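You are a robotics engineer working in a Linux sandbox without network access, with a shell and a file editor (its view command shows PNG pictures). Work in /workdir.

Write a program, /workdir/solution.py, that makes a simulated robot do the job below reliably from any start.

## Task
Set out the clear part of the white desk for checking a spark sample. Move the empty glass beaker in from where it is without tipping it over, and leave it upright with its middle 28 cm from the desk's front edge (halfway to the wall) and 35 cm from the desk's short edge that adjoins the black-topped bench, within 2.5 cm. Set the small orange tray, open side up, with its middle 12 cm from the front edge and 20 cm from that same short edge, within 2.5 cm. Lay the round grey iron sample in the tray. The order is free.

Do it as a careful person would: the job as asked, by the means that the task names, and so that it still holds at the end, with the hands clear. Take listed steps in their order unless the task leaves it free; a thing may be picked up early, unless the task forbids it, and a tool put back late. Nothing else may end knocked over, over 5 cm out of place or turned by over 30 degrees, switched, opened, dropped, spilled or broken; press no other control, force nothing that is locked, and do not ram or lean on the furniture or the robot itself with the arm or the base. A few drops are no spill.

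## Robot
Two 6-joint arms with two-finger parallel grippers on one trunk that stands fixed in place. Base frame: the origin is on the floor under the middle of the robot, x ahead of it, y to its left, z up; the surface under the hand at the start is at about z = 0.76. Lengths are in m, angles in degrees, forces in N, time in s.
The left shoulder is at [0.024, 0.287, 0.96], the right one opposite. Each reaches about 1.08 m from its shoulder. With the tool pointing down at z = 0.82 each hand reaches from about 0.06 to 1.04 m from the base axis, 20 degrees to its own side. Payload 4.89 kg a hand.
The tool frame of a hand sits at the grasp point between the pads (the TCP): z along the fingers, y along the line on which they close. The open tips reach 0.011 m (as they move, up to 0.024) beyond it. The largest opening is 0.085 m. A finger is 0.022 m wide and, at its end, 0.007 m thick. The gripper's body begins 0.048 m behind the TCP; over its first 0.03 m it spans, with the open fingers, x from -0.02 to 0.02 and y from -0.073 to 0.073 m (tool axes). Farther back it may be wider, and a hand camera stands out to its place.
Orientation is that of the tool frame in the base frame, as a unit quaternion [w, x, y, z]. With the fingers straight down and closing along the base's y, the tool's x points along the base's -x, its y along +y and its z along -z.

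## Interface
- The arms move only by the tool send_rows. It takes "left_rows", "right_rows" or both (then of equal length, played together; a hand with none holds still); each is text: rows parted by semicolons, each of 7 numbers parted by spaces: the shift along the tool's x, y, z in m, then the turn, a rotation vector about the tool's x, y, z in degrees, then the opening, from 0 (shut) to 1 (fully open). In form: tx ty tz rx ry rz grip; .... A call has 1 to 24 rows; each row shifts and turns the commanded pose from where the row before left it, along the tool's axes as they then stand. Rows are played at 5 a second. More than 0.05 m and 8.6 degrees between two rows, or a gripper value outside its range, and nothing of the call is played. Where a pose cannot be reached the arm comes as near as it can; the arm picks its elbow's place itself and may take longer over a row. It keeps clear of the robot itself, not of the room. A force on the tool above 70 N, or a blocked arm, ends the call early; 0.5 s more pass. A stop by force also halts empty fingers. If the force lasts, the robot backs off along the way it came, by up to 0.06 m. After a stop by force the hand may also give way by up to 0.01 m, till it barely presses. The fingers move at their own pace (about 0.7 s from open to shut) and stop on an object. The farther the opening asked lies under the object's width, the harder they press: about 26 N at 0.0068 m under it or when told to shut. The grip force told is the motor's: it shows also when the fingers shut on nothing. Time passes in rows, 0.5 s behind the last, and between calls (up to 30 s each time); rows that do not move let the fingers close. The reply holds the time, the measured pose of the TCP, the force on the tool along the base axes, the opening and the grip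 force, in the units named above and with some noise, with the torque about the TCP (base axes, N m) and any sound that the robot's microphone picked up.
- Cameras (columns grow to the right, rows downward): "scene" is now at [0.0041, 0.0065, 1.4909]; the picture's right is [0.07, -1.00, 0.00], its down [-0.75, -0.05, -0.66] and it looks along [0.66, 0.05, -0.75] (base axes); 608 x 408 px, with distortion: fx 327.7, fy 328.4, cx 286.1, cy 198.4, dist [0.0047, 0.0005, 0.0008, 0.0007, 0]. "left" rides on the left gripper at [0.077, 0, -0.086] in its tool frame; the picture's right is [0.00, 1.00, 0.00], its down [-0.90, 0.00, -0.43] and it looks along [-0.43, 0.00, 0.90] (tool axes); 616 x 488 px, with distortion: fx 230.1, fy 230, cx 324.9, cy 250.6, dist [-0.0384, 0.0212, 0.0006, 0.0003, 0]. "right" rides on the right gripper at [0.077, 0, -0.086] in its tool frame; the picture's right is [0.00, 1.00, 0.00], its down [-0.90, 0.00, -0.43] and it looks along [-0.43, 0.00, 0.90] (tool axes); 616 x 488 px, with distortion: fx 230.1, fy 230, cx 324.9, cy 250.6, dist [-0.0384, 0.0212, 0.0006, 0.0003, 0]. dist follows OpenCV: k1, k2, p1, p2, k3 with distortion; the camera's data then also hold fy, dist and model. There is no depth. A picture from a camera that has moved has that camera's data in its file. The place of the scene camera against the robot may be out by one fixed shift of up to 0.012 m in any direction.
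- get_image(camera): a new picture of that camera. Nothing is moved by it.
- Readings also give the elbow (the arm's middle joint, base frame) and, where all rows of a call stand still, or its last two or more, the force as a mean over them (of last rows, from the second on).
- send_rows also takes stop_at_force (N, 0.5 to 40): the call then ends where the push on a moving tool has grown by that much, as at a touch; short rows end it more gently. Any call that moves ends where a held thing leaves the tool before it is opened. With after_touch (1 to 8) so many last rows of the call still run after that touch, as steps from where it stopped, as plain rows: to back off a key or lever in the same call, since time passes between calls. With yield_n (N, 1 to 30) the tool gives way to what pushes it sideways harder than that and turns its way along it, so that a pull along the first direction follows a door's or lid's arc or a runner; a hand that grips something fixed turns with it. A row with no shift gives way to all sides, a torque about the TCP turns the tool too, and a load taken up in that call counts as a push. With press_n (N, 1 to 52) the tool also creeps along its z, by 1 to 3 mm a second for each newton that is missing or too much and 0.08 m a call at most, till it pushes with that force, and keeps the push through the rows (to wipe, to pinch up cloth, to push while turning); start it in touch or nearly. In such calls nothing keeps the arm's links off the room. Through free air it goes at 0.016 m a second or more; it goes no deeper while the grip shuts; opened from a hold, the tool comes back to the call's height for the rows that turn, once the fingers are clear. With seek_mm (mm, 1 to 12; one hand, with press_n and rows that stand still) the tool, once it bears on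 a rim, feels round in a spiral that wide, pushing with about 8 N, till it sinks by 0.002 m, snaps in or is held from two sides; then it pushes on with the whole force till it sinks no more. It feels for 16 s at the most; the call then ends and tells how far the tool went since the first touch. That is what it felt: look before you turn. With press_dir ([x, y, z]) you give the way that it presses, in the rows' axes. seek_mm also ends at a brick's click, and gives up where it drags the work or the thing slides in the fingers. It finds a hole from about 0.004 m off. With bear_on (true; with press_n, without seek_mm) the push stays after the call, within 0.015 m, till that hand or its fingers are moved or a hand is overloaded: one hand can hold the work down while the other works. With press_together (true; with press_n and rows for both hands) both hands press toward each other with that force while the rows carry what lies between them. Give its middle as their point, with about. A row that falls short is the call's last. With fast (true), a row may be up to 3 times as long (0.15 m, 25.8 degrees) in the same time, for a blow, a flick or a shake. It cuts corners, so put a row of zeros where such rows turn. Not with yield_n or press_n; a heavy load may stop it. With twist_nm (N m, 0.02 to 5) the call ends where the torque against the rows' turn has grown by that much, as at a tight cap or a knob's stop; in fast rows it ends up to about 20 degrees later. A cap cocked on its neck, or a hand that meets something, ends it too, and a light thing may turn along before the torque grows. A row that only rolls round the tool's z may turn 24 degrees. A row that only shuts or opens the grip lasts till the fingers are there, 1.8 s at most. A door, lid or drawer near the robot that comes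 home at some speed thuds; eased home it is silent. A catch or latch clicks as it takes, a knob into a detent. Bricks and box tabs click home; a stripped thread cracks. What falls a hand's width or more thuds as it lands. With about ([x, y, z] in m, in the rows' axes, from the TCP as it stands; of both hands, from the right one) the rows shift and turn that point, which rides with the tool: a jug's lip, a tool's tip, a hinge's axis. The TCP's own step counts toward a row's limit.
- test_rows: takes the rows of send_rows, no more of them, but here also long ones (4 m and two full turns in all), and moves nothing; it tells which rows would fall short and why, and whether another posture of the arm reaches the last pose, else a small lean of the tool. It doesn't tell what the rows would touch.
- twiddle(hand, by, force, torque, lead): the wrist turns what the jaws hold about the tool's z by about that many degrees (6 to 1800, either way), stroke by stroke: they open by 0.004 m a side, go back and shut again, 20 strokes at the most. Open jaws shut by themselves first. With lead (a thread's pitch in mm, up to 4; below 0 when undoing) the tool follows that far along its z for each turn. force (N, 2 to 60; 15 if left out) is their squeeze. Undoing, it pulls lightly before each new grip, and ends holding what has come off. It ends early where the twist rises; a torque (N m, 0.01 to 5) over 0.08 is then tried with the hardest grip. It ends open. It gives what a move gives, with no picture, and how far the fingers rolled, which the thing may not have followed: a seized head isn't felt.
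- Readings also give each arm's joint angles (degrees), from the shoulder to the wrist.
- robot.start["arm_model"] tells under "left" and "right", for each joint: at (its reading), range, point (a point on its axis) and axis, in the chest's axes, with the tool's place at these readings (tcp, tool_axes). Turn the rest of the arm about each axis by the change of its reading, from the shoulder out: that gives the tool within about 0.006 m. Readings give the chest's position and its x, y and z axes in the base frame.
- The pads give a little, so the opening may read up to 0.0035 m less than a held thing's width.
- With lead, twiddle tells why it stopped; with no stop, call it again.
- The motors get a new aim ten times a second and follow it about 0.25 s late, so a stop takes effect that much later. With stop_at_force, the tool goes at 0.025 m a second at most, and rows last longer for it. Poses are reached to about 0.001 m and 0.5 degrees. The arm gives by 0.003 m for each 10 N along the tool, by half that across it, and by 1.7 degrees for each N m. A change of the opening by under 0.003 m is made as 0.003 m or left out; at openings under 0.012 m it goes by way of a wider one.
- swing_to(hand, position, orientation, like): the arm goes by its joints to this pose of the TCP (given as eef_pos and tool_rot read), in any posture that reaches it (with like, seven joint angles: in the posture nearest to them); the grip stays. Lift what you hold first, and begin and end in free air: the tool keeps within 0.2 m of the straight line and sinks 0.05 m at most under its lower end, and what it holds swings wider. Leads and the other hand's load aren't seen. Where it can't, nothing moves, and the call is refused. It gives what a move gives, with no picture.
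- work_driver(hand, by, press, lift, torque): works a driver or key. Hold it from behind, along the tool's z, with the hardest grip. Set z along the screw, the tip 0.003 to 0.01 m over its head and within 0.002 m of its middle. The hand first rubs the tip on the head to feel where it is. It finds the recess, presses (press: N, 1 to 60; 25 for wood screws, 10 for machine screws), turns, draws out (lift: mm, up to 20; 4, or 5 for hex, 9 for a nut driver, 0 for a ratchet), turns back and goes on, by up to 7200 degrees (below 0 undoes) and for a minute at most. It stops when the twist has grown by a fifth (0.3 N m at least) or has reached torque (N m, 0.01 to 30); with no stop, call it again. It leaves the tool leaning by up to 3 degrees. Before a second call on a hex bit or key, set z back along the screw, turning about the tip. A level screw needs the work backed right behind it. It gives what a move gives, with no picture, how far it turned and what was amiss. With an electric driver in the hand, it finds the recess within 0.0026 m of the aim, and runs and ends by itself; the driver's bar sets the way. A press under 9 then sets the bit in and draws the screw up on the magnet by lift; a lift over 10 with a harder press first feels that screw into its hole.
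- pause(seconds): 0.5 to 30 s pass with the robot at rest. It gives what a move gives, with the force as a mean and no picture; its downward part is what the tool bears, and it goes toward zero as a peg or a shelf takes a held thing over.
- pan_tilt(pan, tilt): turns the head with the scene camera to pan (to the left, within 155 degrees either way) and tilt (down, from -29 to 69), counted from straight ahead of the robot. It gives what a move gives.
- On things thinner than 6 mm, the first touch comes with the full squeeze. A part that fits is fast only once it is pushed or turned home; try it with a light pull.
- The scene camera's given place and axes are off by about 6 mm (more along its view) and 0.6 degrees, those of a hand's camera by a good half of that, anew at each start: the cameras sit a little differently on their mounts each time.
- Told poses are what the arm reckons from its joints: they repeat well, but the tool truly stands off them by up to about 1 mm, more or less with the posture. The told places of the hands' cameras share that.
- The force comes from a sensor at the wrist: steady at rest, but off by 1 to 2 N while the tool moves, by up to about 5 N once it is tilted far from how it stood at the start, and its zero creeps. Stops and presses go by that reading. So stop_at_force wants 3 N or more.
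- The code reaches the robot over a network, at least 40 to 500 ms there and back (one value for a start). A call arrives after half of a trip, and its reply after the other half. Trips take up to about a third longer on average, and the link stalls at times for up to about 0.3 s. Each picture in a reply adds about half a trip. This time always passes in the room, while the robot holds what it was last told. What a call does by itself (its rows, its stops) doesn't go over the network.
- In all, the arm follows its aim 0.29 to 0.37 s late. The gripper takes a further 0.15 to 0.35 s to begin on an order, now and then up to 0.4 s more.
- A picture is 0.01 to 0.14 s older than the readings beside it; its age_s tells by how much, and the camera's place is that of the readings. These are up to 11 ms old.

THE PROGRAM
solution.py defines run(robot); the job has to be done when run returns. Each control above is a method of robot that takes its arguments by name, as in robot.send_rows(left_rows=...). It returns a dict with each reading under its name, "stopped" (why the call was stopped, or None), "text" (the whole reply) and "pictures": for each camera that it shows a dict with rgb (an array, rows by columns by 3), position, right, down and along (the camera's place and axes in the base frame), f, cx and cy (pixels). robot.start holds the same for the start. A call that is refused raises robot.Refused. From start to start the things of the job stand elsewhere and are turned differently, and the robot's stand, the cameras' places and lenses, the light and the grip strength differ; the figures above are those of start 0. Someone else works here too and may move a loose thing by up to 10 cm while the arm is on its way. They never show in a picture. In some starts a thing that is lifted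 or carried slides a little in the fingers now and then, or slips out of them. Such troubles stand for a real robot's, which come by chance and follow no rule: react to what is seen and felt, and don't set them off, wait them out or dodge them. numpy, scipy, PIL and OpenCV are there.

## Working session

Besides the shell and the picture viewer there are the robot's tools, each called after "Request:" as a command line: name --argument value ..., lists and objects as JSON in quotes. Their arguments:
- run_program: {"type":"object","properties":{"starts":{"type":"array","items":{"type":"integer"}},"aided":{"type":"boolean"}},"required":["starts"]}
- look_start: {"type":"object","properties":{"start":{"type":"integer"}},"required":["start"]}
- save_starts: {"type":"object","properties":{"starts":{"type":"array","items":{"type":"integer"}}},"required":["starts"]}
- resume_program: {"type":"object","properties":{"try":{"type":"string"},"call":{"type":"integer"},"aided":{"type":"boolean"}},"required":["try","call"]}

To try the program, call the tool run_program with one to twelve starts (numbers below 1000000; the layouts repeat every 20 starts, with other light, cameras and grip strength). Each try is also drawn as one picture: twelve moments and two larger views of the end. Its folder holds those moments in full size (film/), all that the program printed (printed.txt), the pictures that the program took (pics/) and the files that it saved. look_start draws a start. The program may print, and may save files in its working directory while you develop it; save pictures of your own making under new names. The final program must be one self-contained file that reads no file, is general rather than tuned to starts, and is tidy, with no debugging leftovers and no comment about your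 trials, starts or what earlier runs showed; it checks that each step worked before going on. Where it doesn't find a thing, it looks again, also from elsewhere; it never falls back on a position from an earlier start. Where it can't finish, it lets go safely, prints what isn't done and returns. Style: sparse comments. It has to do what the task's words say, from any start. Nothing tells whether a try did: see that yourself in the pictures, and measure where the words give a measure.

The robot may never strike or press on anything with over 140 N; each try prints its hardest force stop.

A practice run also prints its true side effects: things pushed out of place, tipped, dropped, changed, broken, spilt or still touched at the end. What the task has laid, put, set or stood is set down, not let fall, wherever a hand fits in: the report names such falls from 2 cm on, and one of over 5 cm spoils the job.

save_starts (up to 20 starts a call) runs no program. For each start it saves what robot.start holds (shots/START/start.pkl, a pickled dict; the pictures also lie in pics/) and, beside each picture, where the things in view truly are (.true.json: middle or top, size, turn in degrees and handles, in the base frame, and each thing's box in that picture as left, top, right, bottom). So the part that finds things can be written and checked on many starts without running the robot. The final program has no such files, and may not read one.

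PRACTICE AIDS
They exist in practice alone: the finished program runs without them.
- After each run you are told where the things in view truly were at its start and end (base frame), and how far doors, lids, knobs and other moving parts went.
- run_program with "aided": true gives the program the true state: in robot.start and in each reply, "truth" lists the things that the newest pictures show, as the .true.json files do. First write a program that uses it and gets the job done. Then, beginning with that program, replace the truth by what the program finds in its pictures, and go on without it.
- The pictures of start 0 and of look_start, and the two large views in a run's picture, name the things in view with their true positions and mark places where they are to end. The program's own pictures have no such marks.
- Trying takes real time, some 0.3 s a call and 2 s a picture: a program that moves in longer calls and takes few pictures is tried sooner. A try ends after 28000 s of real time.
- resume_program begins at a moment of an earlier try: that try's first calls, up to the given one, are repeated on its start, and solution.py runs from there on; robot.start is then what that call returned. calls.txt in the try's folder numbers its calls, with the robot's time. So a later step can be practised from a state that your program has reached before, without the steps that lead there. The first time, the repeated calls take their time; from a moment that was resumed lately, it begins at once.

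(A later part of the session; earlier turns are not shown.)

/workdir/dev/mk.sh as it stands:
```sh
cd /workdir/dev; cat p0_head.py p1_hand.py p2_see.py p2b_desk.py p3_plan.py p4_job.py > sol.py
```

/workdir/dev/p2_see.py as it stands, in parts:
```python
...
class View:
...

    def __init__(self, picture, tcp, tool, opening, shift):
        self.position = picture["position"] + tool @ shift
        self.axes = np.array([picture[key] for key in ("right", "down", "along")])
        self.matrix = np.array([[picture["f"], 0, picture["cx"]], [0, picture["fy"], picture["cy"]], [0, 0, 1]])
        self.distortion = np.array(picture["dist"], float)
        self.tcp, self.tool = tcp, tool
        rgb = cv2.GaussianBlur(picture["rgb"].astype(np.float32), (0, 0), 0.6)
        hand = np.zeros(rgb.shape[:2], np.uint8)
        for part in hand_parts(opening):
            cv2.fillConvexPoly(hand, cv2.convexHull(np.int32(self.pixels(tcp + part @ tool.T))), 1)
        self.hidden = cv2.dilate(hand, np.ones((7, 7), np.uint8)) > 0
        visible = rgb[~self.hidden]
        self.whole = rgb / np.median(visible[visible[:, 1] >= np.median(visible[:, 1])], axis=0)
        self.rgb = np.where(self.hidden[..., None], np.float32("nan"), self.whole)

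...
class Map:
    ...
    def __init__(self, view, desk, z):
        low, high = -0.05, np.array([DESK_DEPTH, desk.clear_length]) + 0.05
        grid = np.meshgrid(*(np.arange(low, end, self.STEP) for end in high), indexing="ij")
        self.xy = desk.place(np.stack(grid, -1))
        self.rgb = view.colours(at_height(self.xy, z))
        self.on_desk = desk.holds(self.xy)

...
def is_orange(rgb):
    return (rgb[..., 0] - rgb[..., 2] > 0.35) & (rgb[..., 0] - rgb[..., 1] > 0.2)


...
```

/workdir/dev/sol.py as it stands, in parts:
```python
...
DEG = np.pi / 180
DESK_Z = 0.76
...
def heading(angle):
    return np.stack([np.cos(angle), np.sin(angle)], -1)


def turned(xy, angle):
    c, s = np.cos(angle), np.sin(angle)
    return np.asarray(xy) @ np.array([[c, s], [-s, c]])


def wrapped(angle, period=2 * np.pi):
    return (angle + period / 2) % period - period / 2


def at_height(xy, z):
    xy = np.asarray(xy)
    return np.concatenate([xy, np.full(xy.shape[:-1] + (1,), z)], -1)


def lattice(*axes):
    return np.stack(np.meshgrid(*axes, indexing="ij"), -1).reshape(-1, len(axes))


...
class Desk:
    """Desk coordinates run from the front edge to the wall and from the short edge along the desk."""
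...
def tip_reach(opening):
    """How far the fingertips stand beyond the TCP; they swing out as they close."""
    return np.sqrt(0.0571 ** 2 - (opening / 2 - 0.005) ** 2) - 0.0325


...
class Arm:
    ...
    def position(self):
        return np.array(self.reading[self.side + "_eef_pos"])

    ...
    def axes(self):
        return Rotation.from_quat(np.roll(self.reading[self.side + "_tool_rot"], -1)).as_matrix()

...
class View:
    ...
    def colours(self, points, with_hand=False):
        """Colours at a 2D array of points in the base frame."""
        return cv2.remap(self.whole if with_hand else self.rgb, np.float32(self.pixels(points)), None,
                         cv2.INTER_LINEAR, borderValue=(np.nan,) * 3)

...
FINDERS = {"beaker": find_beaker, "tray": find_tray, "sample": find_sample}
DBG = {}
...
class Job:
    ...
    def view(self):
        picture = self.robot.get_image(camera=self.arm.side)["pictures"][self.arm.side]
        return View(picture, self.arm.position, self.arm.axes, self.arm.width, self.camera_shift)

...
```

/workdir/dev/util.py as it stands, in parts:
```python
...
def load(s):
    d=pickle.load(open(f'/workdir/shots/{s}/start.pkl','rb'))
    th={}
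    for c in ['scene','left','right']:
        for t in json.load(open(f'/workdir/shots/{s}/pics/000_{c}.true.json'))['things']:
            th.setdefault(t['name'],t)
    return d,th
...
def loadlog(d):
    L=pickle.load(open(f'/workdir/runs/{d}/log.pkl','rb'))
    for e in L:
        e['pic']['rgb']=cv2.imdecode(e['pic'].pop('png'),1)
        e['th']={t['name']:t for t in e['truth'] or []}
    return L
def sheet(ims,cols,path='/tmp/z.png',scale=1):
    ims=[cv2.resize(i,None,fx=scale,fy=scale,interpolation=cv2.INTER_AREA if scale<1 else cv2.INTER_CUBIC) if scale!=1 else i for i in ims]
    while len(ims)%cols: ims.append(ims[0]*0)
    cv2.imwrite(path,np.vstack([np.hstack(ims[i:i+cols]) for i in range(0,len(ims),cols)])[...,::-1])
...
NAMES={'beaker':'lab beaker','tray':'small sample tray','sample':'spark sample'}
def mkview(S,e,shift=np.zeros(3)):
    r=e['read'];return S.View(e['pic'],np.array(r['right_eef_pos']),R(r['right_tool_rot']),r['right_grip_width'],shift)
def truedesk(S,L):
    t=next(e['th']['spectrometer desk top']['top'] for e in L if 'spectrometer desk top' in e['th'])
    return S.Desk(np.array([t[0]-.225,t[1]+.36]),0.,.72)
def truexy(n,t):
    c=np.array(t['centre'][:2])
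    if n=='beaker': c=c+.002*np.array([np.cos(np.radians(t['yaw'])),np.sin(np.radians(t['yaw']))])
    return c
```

View /tmp/z.png

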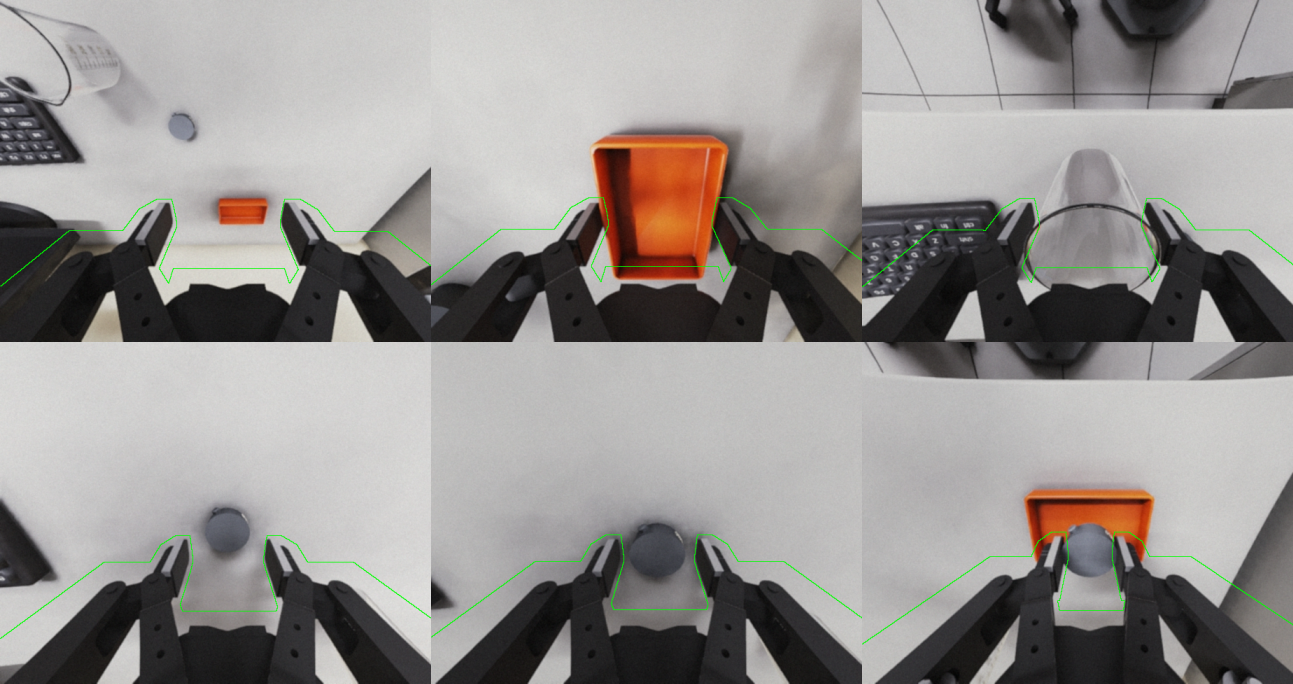

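```bash
cd /workdir/dev; cat > t_cal.py <<'E'
from util import *
import sol as S,sys
from scipy.optimize import least_squares
out={};tiles=[]
for d in sorted(os.path.basename(x) for x in glob.glob('../runs/00[67]_*')):
    L=loadlog(d);desk=truedesk(S,L);obs=[]
    for e in L:
        if e['holding']: continue
        v=mkview(S,e)
        for n,f in S.FINDERS.items():
            t=e['th'].get(NAMES[n])
            if not t or t['foot_top_z'][0]>.7605: continue
            b=f(v,desk)
            if b is None or np.linalg.norm(b.xy-truexy(n,t))>.02: continue
            if n=='tray' and S.DBG['tray'][0]<.95: continue
            z=b.top-{'beaker':.001,'tray':.006,'sample':0}[n]
            obs.append((v.position,v.axes,v.tool,np.array([*b.xy,z]),np.array([*truexy(n,t),z])))
    def res(x):
        o=[]
        for pos,ax,tool,P,Q in obs:
            ray=tool@Rot.from_rotvec(x[3:]).as_matrix()@tool.T@(P-pos);c=pos+tool@x[:3]
            o+=list(1000*(c+ray*(Q[2]-c[2])/ray[2]-Q)[:2])
        return np.array(o)
    r=least_squares(res,np.zeros(6),loss='soft_l1',f_scale=.5,x_scale=1e-3)
    print(d,len(obs),np.round(r.x[:3]*1e3,1),np.round(np.degrees(r.x[3:]),2),'rms0 %.2f rms %.2f'%(res(r.x*0).std(),r.fun.std()))
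    out[d]=r.x
pickle.dump(out,open('truecal.pkl','wb'))
E
python3 t_cal.py
cat > t_pad.py <<'E'
from util import *
import sol as S
cal=pickle.load(open('truecal.pkl','rb'));tiles=[]
for sg in (-1,1):
  for d,x in list(cal.items())[:8]:
    e=loadlog(d)[0];v=mkview(S,e,x[:3]);v.axes=v.axes@(v.tool@Rot.from_rotvec(x[3:]).as_matrix()@v.tool.T).T
    X,Z=np.meshgrid(np.arange(-.022,.022,.0002),np.arange(.02,-.04,-.0002))
    im=v.colours(v.tcp+np.stack([X,X*0+sg*.0426,Z],-1)@v.tool.T,True)
    im=(255*np.clip(im,0,1)**.6).astype(np.uint8)
    for a in (-.011,.011): im[::3,int((a+.022)/.0002)]=(255,0,0)
    for a in (.011,-.026): im[int((.02-a)/.0002),::3]=(255,0,0)
    tiles.append(im)
sheet(tiles,8)
E
python3 t_pad.py
```

```text
006_start0 29 [-0.2  0.8 -0.4] [-0.08  0.12 -0.18] rms0 0.97 rms 0.77
006_start1 23 [-0.4  1.1  1.8] [ 0.29  0.12 -0.32] rms0 1.24 rms 0.60
007_start13 28 [ 1.6  5.5 -4.9] [ 0.49 -0.4  -0.29] rms0 3.41 rms 1.03
007_start17 26 [-3.4  1.7 -4. ] [-0.04 -0.18  0.11] rms0 4.53 rms 0.63
007_start2 13 [ 1.  -0.9  5.6] [ 0.09 -0.13 -0.27] rms0 2.48 rms 0.45
007_start3 24 [-2.5 -1.3 -0.5] [-0.01  0.27 -0.46] rms0 1.67 rms 0.45
007_start4 24 [1.8 2.4 0.5] [ 0.49 -0.72 -0.19] rms0 1.38 rms 1.07
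007_start5 19 [ 1.8 -0.8 -0.1] [ 0.32  0.28 -0.02] rms0 1.49 rms 0.29
007_start7 14 [ 0.7  0.2 -1.1] [ 0.16  0.08 -0.12] rms0 1.10 rms 0.77
007_start9 17 [-2.1  1.6  0.2] [ 0.08 -0.3   0.28] rms0 1.74 rms 0.57/workdir/dev/sol.py:439: RuntimeWarning: Mean of empty slice.
  DBG['tray'] = (seen.mean(), is_orange(rim)[seen].mean(), np.median(np.abs(fit.fun)), np.mean(fit.fun))
numpy/_core/_methods.py:144: RuntimeWarning: invalid value encountered in scalar divide
  ret = ret.dtype.type(ret / rcount)
```

View /tmp/z.png

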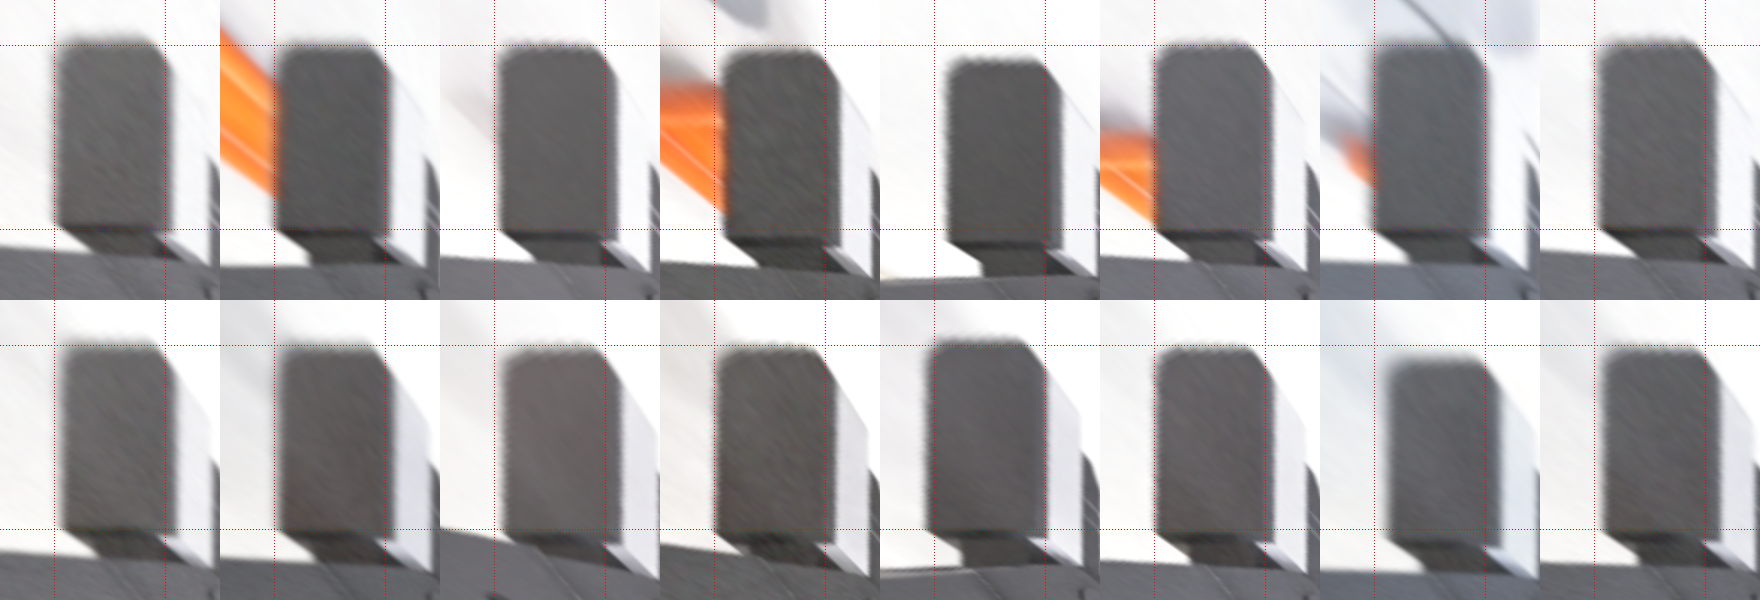

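```bash
cd /workdir/dev; python3 - <<'E'
s=open('p2_see.py').read()
s=s.replace('''    def __init__(self, picture, tcp, tool, opening, shift):
        self.position = picture["position"] + tool @ shift
''','''    def __init__(self, picture, tcp, tool, opening, mount=None):
        self.position = picture["position"] if mount is None else tcp + tool @ mount
''').replace("self.tcp, self.tool = tcp, tool","self.tcp, self.tool, self.opening = tcp, tool, opening")
s=s.replace("is_orange(rim)[seen].mean(), np.median","is_orange(rim).sum() / max(seen.sum(), 1), np.median")
open('p2_see.py','w').write(s)
u=open('util.py').read().replace("shift=np.zeros(3)","shift=None");open('util.py','w').write(u)
E
cat > p2b_desk.py <<'E'


def find_mount(view):
    """The camera's place in the tool frame, from where the dark finger pads show; None if unclear."""
    tip, half = tip_reach(view.opening), view.opening / 2
    along, across = tip - np.linspace(0.007, 0.033, 10), np.linspace(-0.005, 0.005, 8)
    edges = [(lattice([-0.011], [y], along), (-1, 0, 0)) for y in (half, -half)]
    edges += [(lattice([0.0118], [y], along), (1, 0, 0)) for y in (half, -half)]
    edges += [(lattice(across, [y], [tip]), (0, 0, 1)) for y in (half, -half)]
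    points = np.vstack([p for p, _ in edges])
    outward = np.vstack([np.tile(n, (len(p), 1)) for p, n in edges])
    shift = np.zeros(3)
    for step, count, gap in ((0.0012, 11, 0.0016), (0.0004, 4, 0.001), (0.0001, 4, 0.0008)):
        shifts = shift + lattice(*[step * np.arange(-count, count + 1)] * 3)
        light, dark = (view.colours(view.tcp + (points + side * gap * outward - shifts[:, None]) @ view.tool.T,
                                    with_hand=True)[..., 0] for side in (1, -1))
        contrast = np.nan_to_num(light - dark)
        best = contrast.sum(1).argmax()
        shift = shifts[best]
    each = [np.median(c) for c in np.split(contrast[best], np.cumsum([len(p) for p, _ in edges])[:-1])]
    DBG['mount'] = each
    return (view.position - view.tcp) @ view.tool + shift if min(each) > 0.1 else None


def first_edge(view, starts, direction, length):
    """Scans outwards over the desk; returns a point and the heading of the first long straight edge."""
    steps = np.arange(0, length, 0.001)
    points = starts[:, None] + steps[:, None] * heading(direction)
    level = np.log(cv2.blur(view.colours(at_height(points, DESK_Z))[..., 1], (1, 3)) + 0.05)
    drop = np.nan_to_num(level[:, :-4] - level[:, 4:])
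    crest = (np.abs(drop[:, 1:-1]) > 0.07) & (np.abs(drop[:, 1:-1]) >= np.maximum(np.abs(drop[:, :-2]), np.abs(drop[:, 2:])))
    found = crest.any(1)
    hits = points[found, crest.argmax(1)[found] + 3]
    if len(hits) < 20:
        return None
    normals = heading(direction + np.arange(-20, 20.1, 0.5) * DEG)
    offsets = normals @ hits.T
    support = (np.abs(offsets[:, :, None] - offsets[:, None]) < 0.0025).sum(-1)
    i, j = np.unravel_index(support.argmax(), support.shape)
    line = hits[np.abs(offsets[i] - offsets[i, j]) < 0.0035]
    DBG.setdefault('edge', []).append((len(line), len(hits)))
    if len(line) < 20:
        return None
    dx, dy = np.linalg.svd(line - line.mean(0))[2][0]
    return line.mean(0), np.arctan2(dy, dx)


def find_desk(view):
    """Finds the front edge and the short edge from a view over the desk's near corner."""
    x, y = view.position[:2]
    front = first_edge(view, lattice([x + 0.2], y + np.arange(-0.2, 0.2, 0.003)), np.pi, 0.4)
    if front is None:
        return None
    yaw = wrapped(front[1] + np.pi / 2, np.pi)
    depths = np.arange(0.02, 0.3, 0.003)[:, None]
    side = first_edge(view, front[0] + turned((0, 0.05), yaw) + depths * heading(yaw), yaw + np.pi / 2, 0.5)
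    if side is None or abs(wrapped(side[1] - yaw, np.pi)) > 2.5 * DEG:
        return None
    across = heading(yaw + np.pi / 2)
    return Desk(front[0] + (side[0] - front[0]) @ across * across, yaw)
E
sh mk.sh
cat > t_acc.py <<'E'
from util import *
import sol as S,sys,time
allr={}
for d in sorted(os.path.basename(x) for p in sys.argv[1:] for x in glob.glob('../runs/'+p)):
    L=loadlog(d);desk=truedesk(S,L)
    ms=[]
    for e in L[:3]:
        t0=time.time();m=S.find_mount(mkview(S,e));ms.append(m)
    print(d,[None if m is None else np.round((m-(.077,0,-.086))*1e3,1).tolist() for m in ms],np.round(min(S.DBG['mount']),2),end=' ')
    m=next(m for m in ms if m is not None)
    for e in L[:2]:
        S.DBG.clear();k=S.find_desk(mkview(S,e,m))
        print(None if k is None else (np.round((k.corner-desk.corner)*1e3,1).tolist(),round(float(k.yaw/S.DEG),1)),S.DBG.get('edge'),end=' ')
    print()
    for e in L:
        if e['holding']: continue
        v=mkview(S,e,m)
        for n,f in S.FINDERS.items():
            t=e['th'].get(NAMES[n])
            if not t or np.linalg.norm(v.tcp[:2]-t['centre'][:2])>.01 or v.tcp[2]<t['foot_top_z'][1]+.02: continue
            b=f(v,desk)
            if b is None: print('  miss',n,e['n'],S.DBG.get(n,())[:3]);continue
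            allr.setdefault((n,v.tcp[2]>.9),[]).append([*(1e3*np.append(b.xy-truexy(n,t),0)@v.tool)[:2],S.DBG[n][0]*1e3 if n!='tray' else S.DBG[n][3]])
for k,a in allr.items():
    a=np.array(a);print(k,len(a),a.mean(0).round(2),a.std(0).round(2),np.abs(a).max(0).round(2))
E
python3 t_acc.py '00[67]_*'
```

```text
006_start0 [[0.1, 0.1, -2.2], [-0.0, 0.2, -2.1], [-0.1, 0.5, -2.1]] 0.28 None None None None 
006_start1 [[-1.8, 2.0, 0.8], [-1.7, 1.9, 1.0], [-1.7, 1.9, 0.9]] 0.3 None None None None 
007_start13 [[-1.1, 3.2, -7.2], None, [-1.3, 3.7, -7.3]] 0.21 None None None None 
007_start17 [[-4.9, 1.2, -4.2], [-4.8, 1.2, -4.1], [-4.4, 1.5, -4.0]] 0.24 None None None None 
007_start2 [[-1.2, -0.3, 5.4], None, [-1.3, -0.1, 5.3]] 0.27 None None None None 
007_start3 [[-3.2, 0.3, -1.0], None, [-3.1, 0.7, -1.0]] 0.23 None None None None 
007_start4 [[-0.9, -0.5, -0.7], [-0.8, -0.4, -0.7], [-0.8, 0.0, -0.8]] 0.28 None None None None 
007_start5 [[1.1, -1.5, -1.0], [1.0, -1.6, -1.2], [1.2, -1.1, -1.2]] 0.35 None None None None 
007_start7 [[0.7, 0.2, -3.4], None, [0.8, 0.8, -3.6]] 0.28 None None None None 
007_start9 [[-2.3, 1.1, -1.9], [-2.3, 1.0, -1.9], [-2.2, 1.7, -2.0]] 0.24 None None None None 
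('tray', np.True_) 15 [-1.23 -0.01 -0.43] [0.69 0.6  0.17] [2.81 0.95 0.73]
('tray', np.False_) 11 [-1.85 -0.04 -0.31] [0.57 0.39 0.26] [2.6  0.82 0.96]
('beaker', np.True_) 10 [-1.64 -0.18 34.64] [0.85 0.46 0.17] [ 2.99  0.82 34.9 ]
('beaker', np.False_) 10 [-1.76 -0.17 34.71] [0.72 0.67 0.15] [ 2.93  1.25 35.01]
('sample', np.True_) 12 [-0.92 -0.23 21.04] [1.06 0.64 0.14] [ 2.88  1.32 21.39]
('sample', np.False_) 11 [-1.21 -0.16 20.99] [0.61 0.45 0.08] [ 2.31  0.82 21.08]
```

```bash
cd /workdir/dev; ls -la; cat p0_head.py p1_hand.py
```

```text
total 144
drwxr-xr-x 2 agent agent  4096 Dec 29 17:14 .
drwxr-xr-x 7 agent agent  4096 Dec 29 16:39 ..
-rw-r--r-- 1 agent agent  2629 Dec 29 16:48 hook.py
-rw-r--r-- 1 agent agent    95 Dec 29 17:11 mk.sh
-rw-r--r-- 1 agent agent  3955 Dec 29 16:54 p0_head.py
-rw-r--r-- 1 agent agent  6195 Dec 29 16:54 p1_hand.py
-rw-r--r-- 1 agent agent  9235 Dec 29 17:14 p2_see.py
-rw-r--r-- 1 agent agent   543 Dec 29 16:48 p2_stub.py
-rw-r--r-- 1 agent agent  3193 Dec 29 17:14 p2b_desk.py
-rw-r--r-- 1 agent agent  9480 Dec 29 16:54 p3_plan.py
-rw-r--r-- 1 agent agent  6318 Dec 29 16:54 p4_job.py
-rw-r--r-- 1 agent agent 38376 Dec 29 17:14 sol.py
-rw-r--r-- 1 agent agent  1318 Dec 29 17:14 t_acc.py
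-rw-r--r-- 1 agent agent  1242 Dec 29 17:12 t_cal.py
-rw-r--r-- 1 agent agent   610 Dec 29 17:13 t_pad.py
-rw-r--r-- 1 agent agent  1022 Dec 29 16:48 t_plan.py
-rw-r--r-- 1 agent agent   732 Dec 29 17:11 t_see.py
-rw-r--r-- 1 agent agent  1034 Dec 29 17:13 truecal.pkl
-rw-r--r-- 1 agent agent  1849 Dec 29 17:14 util.py
-rw-r--r-- 1 agent agent   905 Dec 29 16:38 z1.py
-rw-r--r-- 1 agent agent   833 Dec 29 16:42 z2.py
"""Sets out the desk: beaker and tray to their places, the iron sample into the tray.

The right hand does the work and the looking. Each round surveys the desk, plans
the remaining moves for clearance and reach, and makes the first of them.
Lengths are in m, angles in radians; a hand pose is (x, y, z, yaw, tilt).
"""
import itertools
from dataclasses import dataclass, replace

import cv2
import numpy as np
from scipy.optimize import least_squares
from scipy.spatial.transform import Rotation

DEG = np.pi / 180
DESK_Z = 0.76
DESK_DEPTH = 0.56
GOALS = {"beaker": (0.28, 0.35), "tray": (0.12, 0.20)}  # from the front edge, from the short edge
GOAL_SLACK = 0.014

FULL_OPEN = 0.085
TRAVEL_Z = DESK_Z + 0.145
LOOK_Z = DESK_Z + 0.205  # any higher, and the wrist comes near the wall cabinet
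ROUNDS = 16


class Setback(Exception):
    """A step did not work; the desk has to be looked at again."""


class Blocked(Setback):
    """The arm met something where free air was expected."""


class GiveUp(Exception):
    """The job cannot be finished."""


def heading(angle):
    return np.stack([np.cos(angle), np.sin(angle)], -1)


def turned(xy, angle):
    c, s = np.cos(angle), np.sin(angle)
    return np.asarray(xy) @ np.array([[c, s], [-s, c]])


def wrapped(angle, period=2 * np.pi):
    return (angle + period / 2) % period - period / 2


def at_height(xy, z):
    xy = np.asarray(xy)
    return np.concatenate([xy, np.full(xy.shape[:-1] + (1,), z)], -1)


def lattice(*axes):
    return np.stack(np.meshgrid(*axes, indexing="ij"), -1).reshape(-1, len(axes))


@dataclass(eq=False)
class Body:
    """An upright box or cylinder on the desk; with a wall thickness it is hollow."""
    height: float
    half: tuple = (0.0, 0.0)
    radius: float = 0.0
    wall: float = 0.0
    xy: np.ndarray = None
    yaw: float = 0.0

    @property
    def top(self):
        return DESK_Z + self.height

    def at(self, xy, yaw=0.0):
        return replace(self, xy=np.asarray(xy, float), yaw=float(yaw))

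    def outside(self, xy):
        """Signed distance from the outline, seen from above."""
        d = np.abs(turned(xy - self.xy, -self.yaw)) - self.half
        return np.linalg.norm(np.maximum(d, 0), axis=-1) + np.minimum(d.max(-1), 0) - self.radius

    def gap(self, points):
        side = self.outside(points[..., :2])
        if self.wall:
            side = np.maximum(side, -side - self.wall)
        above = points[..., 2] - self.top
        return np.where(above > 0, np.hypot(np.maximum(side, 0), above), side)

    def outline(self):
        ring = heading(np.arange(48) * 7.5 * DEG)
        if self.radius:
            return self.xy + self.radius * ring
        return self.xy + turned(ring / np.abs(ring).max(1, keepdims=True) * self.half, self.yaw)


BEAKER = Body(height=0.095, radius=0.0355)
SAMPLE = Body(height=0.018, radius=0.021)
TRAY = Body(height=0.024, half=(0.0575, 0.0375), wall=0.003)


@dataclass
class Desk:
    """Desk coordinates run from the front edge to the wall and from the short edge along the desk."""
    corner: np.ndarray
    yaw: float
    clear_length: float = 1.0

    def place(self, coordinates):
        return self.corner + turned(np.multiply(coordinates, (1, -1)), self.yaw)

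    def coordinates(self, xy):
        return turned(xy - self.corner, -self.yaw) * (1, -1)

    def holds(self, xy, margin=0.0):
        c = self.coordinates(xy)
        return ((c > margin) & (c < np.array([DESK_DEPTH, self.clear_length]) - margin)).all(-1)

    def surroundings(self):
        end = self.clear_length
        blocks = [((DESK_DEPTH, -1), (1, 2), 1.0),  # wall
                  ((-0.2, -1), (1, 0), 0.15),  # bench
                  ((0, end), (1, 2), 0.03),  # keyboard
                  ((0.65 * DESK_DEPTH, end + 0.04), (1, 2), 0.35)]  # screen behind it
        return [Body(height, tuple(np.subtract(b, a) / 2)).at(self.place(np.add(a, b) / 2), self.yaw)
                for a, b, height in blocks]


# ---------------------------------------------------------------- the hand

def tool_axes(yaw, tilt):
    """Fingers down, leaning by tilt towards the heading yaw and closing across it."""
    c, s, ct, st = np.cos(yaw), np.sin(yaw), np.cos(tilt), np.sin(tilt)
    return np.array([[-c * ct, -s, c * st], [-s * ct, c, s * st], [-st, 0, -ct]])


def raised(pose, z):
    return np.array([pose[0], pose[1], z, pose[3], pose[4]])


def tip_reach(opening):
    """How far the fingertips stand beyond the TCP; they swing out as they close."""
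    return np.sqrt(0.0571 ** 2 - (opening / 2 - 0.005) ** 2) - 0.0325


def hand_parts(opening):
    """Points on the convex parts of the hand, in the tool frame."""
    y, tip = opening / 2, tip_reach(opening)
    narrow, wide = np.linspace(-0.011, 0.011, 5), np.linspace(-0.02, 0.02, 3)
    finger = np.vstack([lattice(narrow, [y, y + 0.004, y + 0.008], [tip]),
                        lattice(narrow, [y, y + 0.015], [tip - 0.012, tip - 0.04])])
    linkage = np.vstack([lattice(wide, y + np.array([0.003, 0.018, 0.033]), [tip - 0.04]),
                         lattice(wide, np.linspace(0.005, 0.075, 6), [-0.07])])
    palm = lattice(wide, wide, [-0.048, -0.07])
    return [finger, finger * (1, -1, 1), linkage, linkage * (1, -1, 1), palm]


def hand_points(opening):
    wrist = np.vstack([at_height(0.04 * heading(np.arange(12) * 30 * DEG), z) for z in (-0.1, -0.14, -0.18)])
    fittings = lattice([-0.056, -0.035, 0.063, 0.08, 0.1], [-0.02, 0, 0.02], [-0.084])
    return np.vstack(hand_parts(opening) + [wrist, fittings])


class Arm:
    def __init__(self, robot, side, reading):
        self.robot, self.side, self.reading = robot, side, reading
        self.opening = FULL_OPEN
        model = robot.start["arm_model"][side]
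        joints, tcp = np.array(model["point"]), np.array(model["tcp"])
        pitch_axis = np.array(model["axis"][1])
        links = np.diff(joints[[1, 3, 4]], axis=0)
        self.base = joints[0] + robot.start["chest position"]
        self.length = np.linalg.norm(np.cross(links, pitch_axis), axis=1).sum()
        self.offset = (joints[5] - joints[0]) @ pitch_axis
        self.tool_length = (tcp - joints[5]) @ np.array(model["tool_axes"][2])
        self.wrist_length = np.linalg.norm(np.cross(tcp - joints[5], model["tool_axes"][2]))

    @property
    def position(self):
        return np.array(self.reading[self.side + "_eef_pos"])

    @property
    def axes(self):
        return Rotation.from_quat(np.roll(self.reading[self.side + "_tool_rot"], -1)).as_matrix()

    @property
    def pose(self):
        axes = self.axes
        yaw = np.arctan2(-axes[0, 1], axes[1, 1])
        return np.array([*self.position, yaw, np.arctan2(heading(yaw) @ axes[:2, 2], -axes[2, 2])])

    @property
    def width(self):
        return self.reading[self.side + "_grip_width"]

    def wrist_joints(self, pose):
        """Middles of the two wrist joints behind the hand; the second ends the forearm."""
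        along = tool_axes(*pose[3:])[:, 2]
        near = pose[:3] - self.tool_length * along
        out = (near - self.base)[:2]
        swing = np.arctan2(out[1], out[0]) - np.arcsin(self.offset / np.linalg.norm(out))
        side = np.array([-np.sin(swing), np.cos(swing), 0])
        forward = np.cross(along, side)
        forward /= np.linalg.norm(forward)
        return np.array([near, near - self.wrist_length * forward - self.offset * side])

    def spare_reach(self, pose):
        return self.length - np.linalg.norm(self.wrist_joints(pose)[1] - self.base)

    def send(self, rows, **options):
        grip = np.clip(self.opening / FULL_OPEN, 0, 1)
        text = ";".join(" ".join(f"{v:.5f}" for v in (*row, grip)) for row in rows)
        self.reading = self.robot.send_rows(**{self.side + "_rows": text}, **options)
        return self.reading["stopped"]

    def glide(self, target, step, **options):
        """Goes straight to the pose by at most step a row; returns why it stopped short, or None."""
        while True:
            start, axes = self.pose, self.axes
            way = target - start
            turn_step = min(6, 300 * step) * DEG
            count = int(max(np.linalg.norm(way[:3]) / step, np.linalg.norm(way[3:]) / turn_step)) + 1
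            rows = []
            for i in range(1, min(count, 24) + 1):
                following = tool_axes(*(start + way * i / count)[3:])
                turn = Rotation.from_matrix(axes.T @ following).as_rotvec(degrees=True)
                rows.append([*(way[:3] / count) @ axes, *turn])
                axes = following
            stopped = self.send(rows, **options)
            if stopped or count <= 24:
                return stopped
            if np.linalg.norm(self.pose - (start + way * 24 / count)) > 0.03:
                return "the arm fell short of its pose"

    def go(self, target, step, **options):
        start = self.pose
        stopped = self.glide(target, step, **options)
        if stopped and ("blocked" in stopped or "limit" in stopped):
            back = start - self.pose
            self.glide(self.pose + back * min(1, 0.03 / (np.linalg.norm(back[:3]) + 1e-6)), 0.01)
            raise Blocked(stopped)
        if stopped and "as was asked" not in stopped:
            raise Setback(stopped)
        return bool(stopped)

    def move(self, target, step=0.035):
        for _ in range(2):
            self.go(target, step)
            miss = np.abs(self.pose - target)
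            if miss[:3].max() < 0.004 and miss[3:].max() < 2 * DEG:
                return
        raise Setback("the arm fell short of its pose")

    def feel_to(self, target, step=0.005):
        """Goes slowly and returns whether something was touched on the way."""
        return self.go(target, step, stop_at_force=4)

    def rise(self, z=TRAVEL_Z):
        if self.position[2] < z - 0.005:
            self.move(raised(self.pose, z), step=0.02)

    def travel(self, target):
        self.rise()
        if self.position[2] > LOOK_Z + 0.005:
            self.move(raised(self.pose, LOOK_Z))
        self.move(target)

    def set_fingers(self, opening):
        self.opening = opening
        self.send([[0] * 6] * 3)
```

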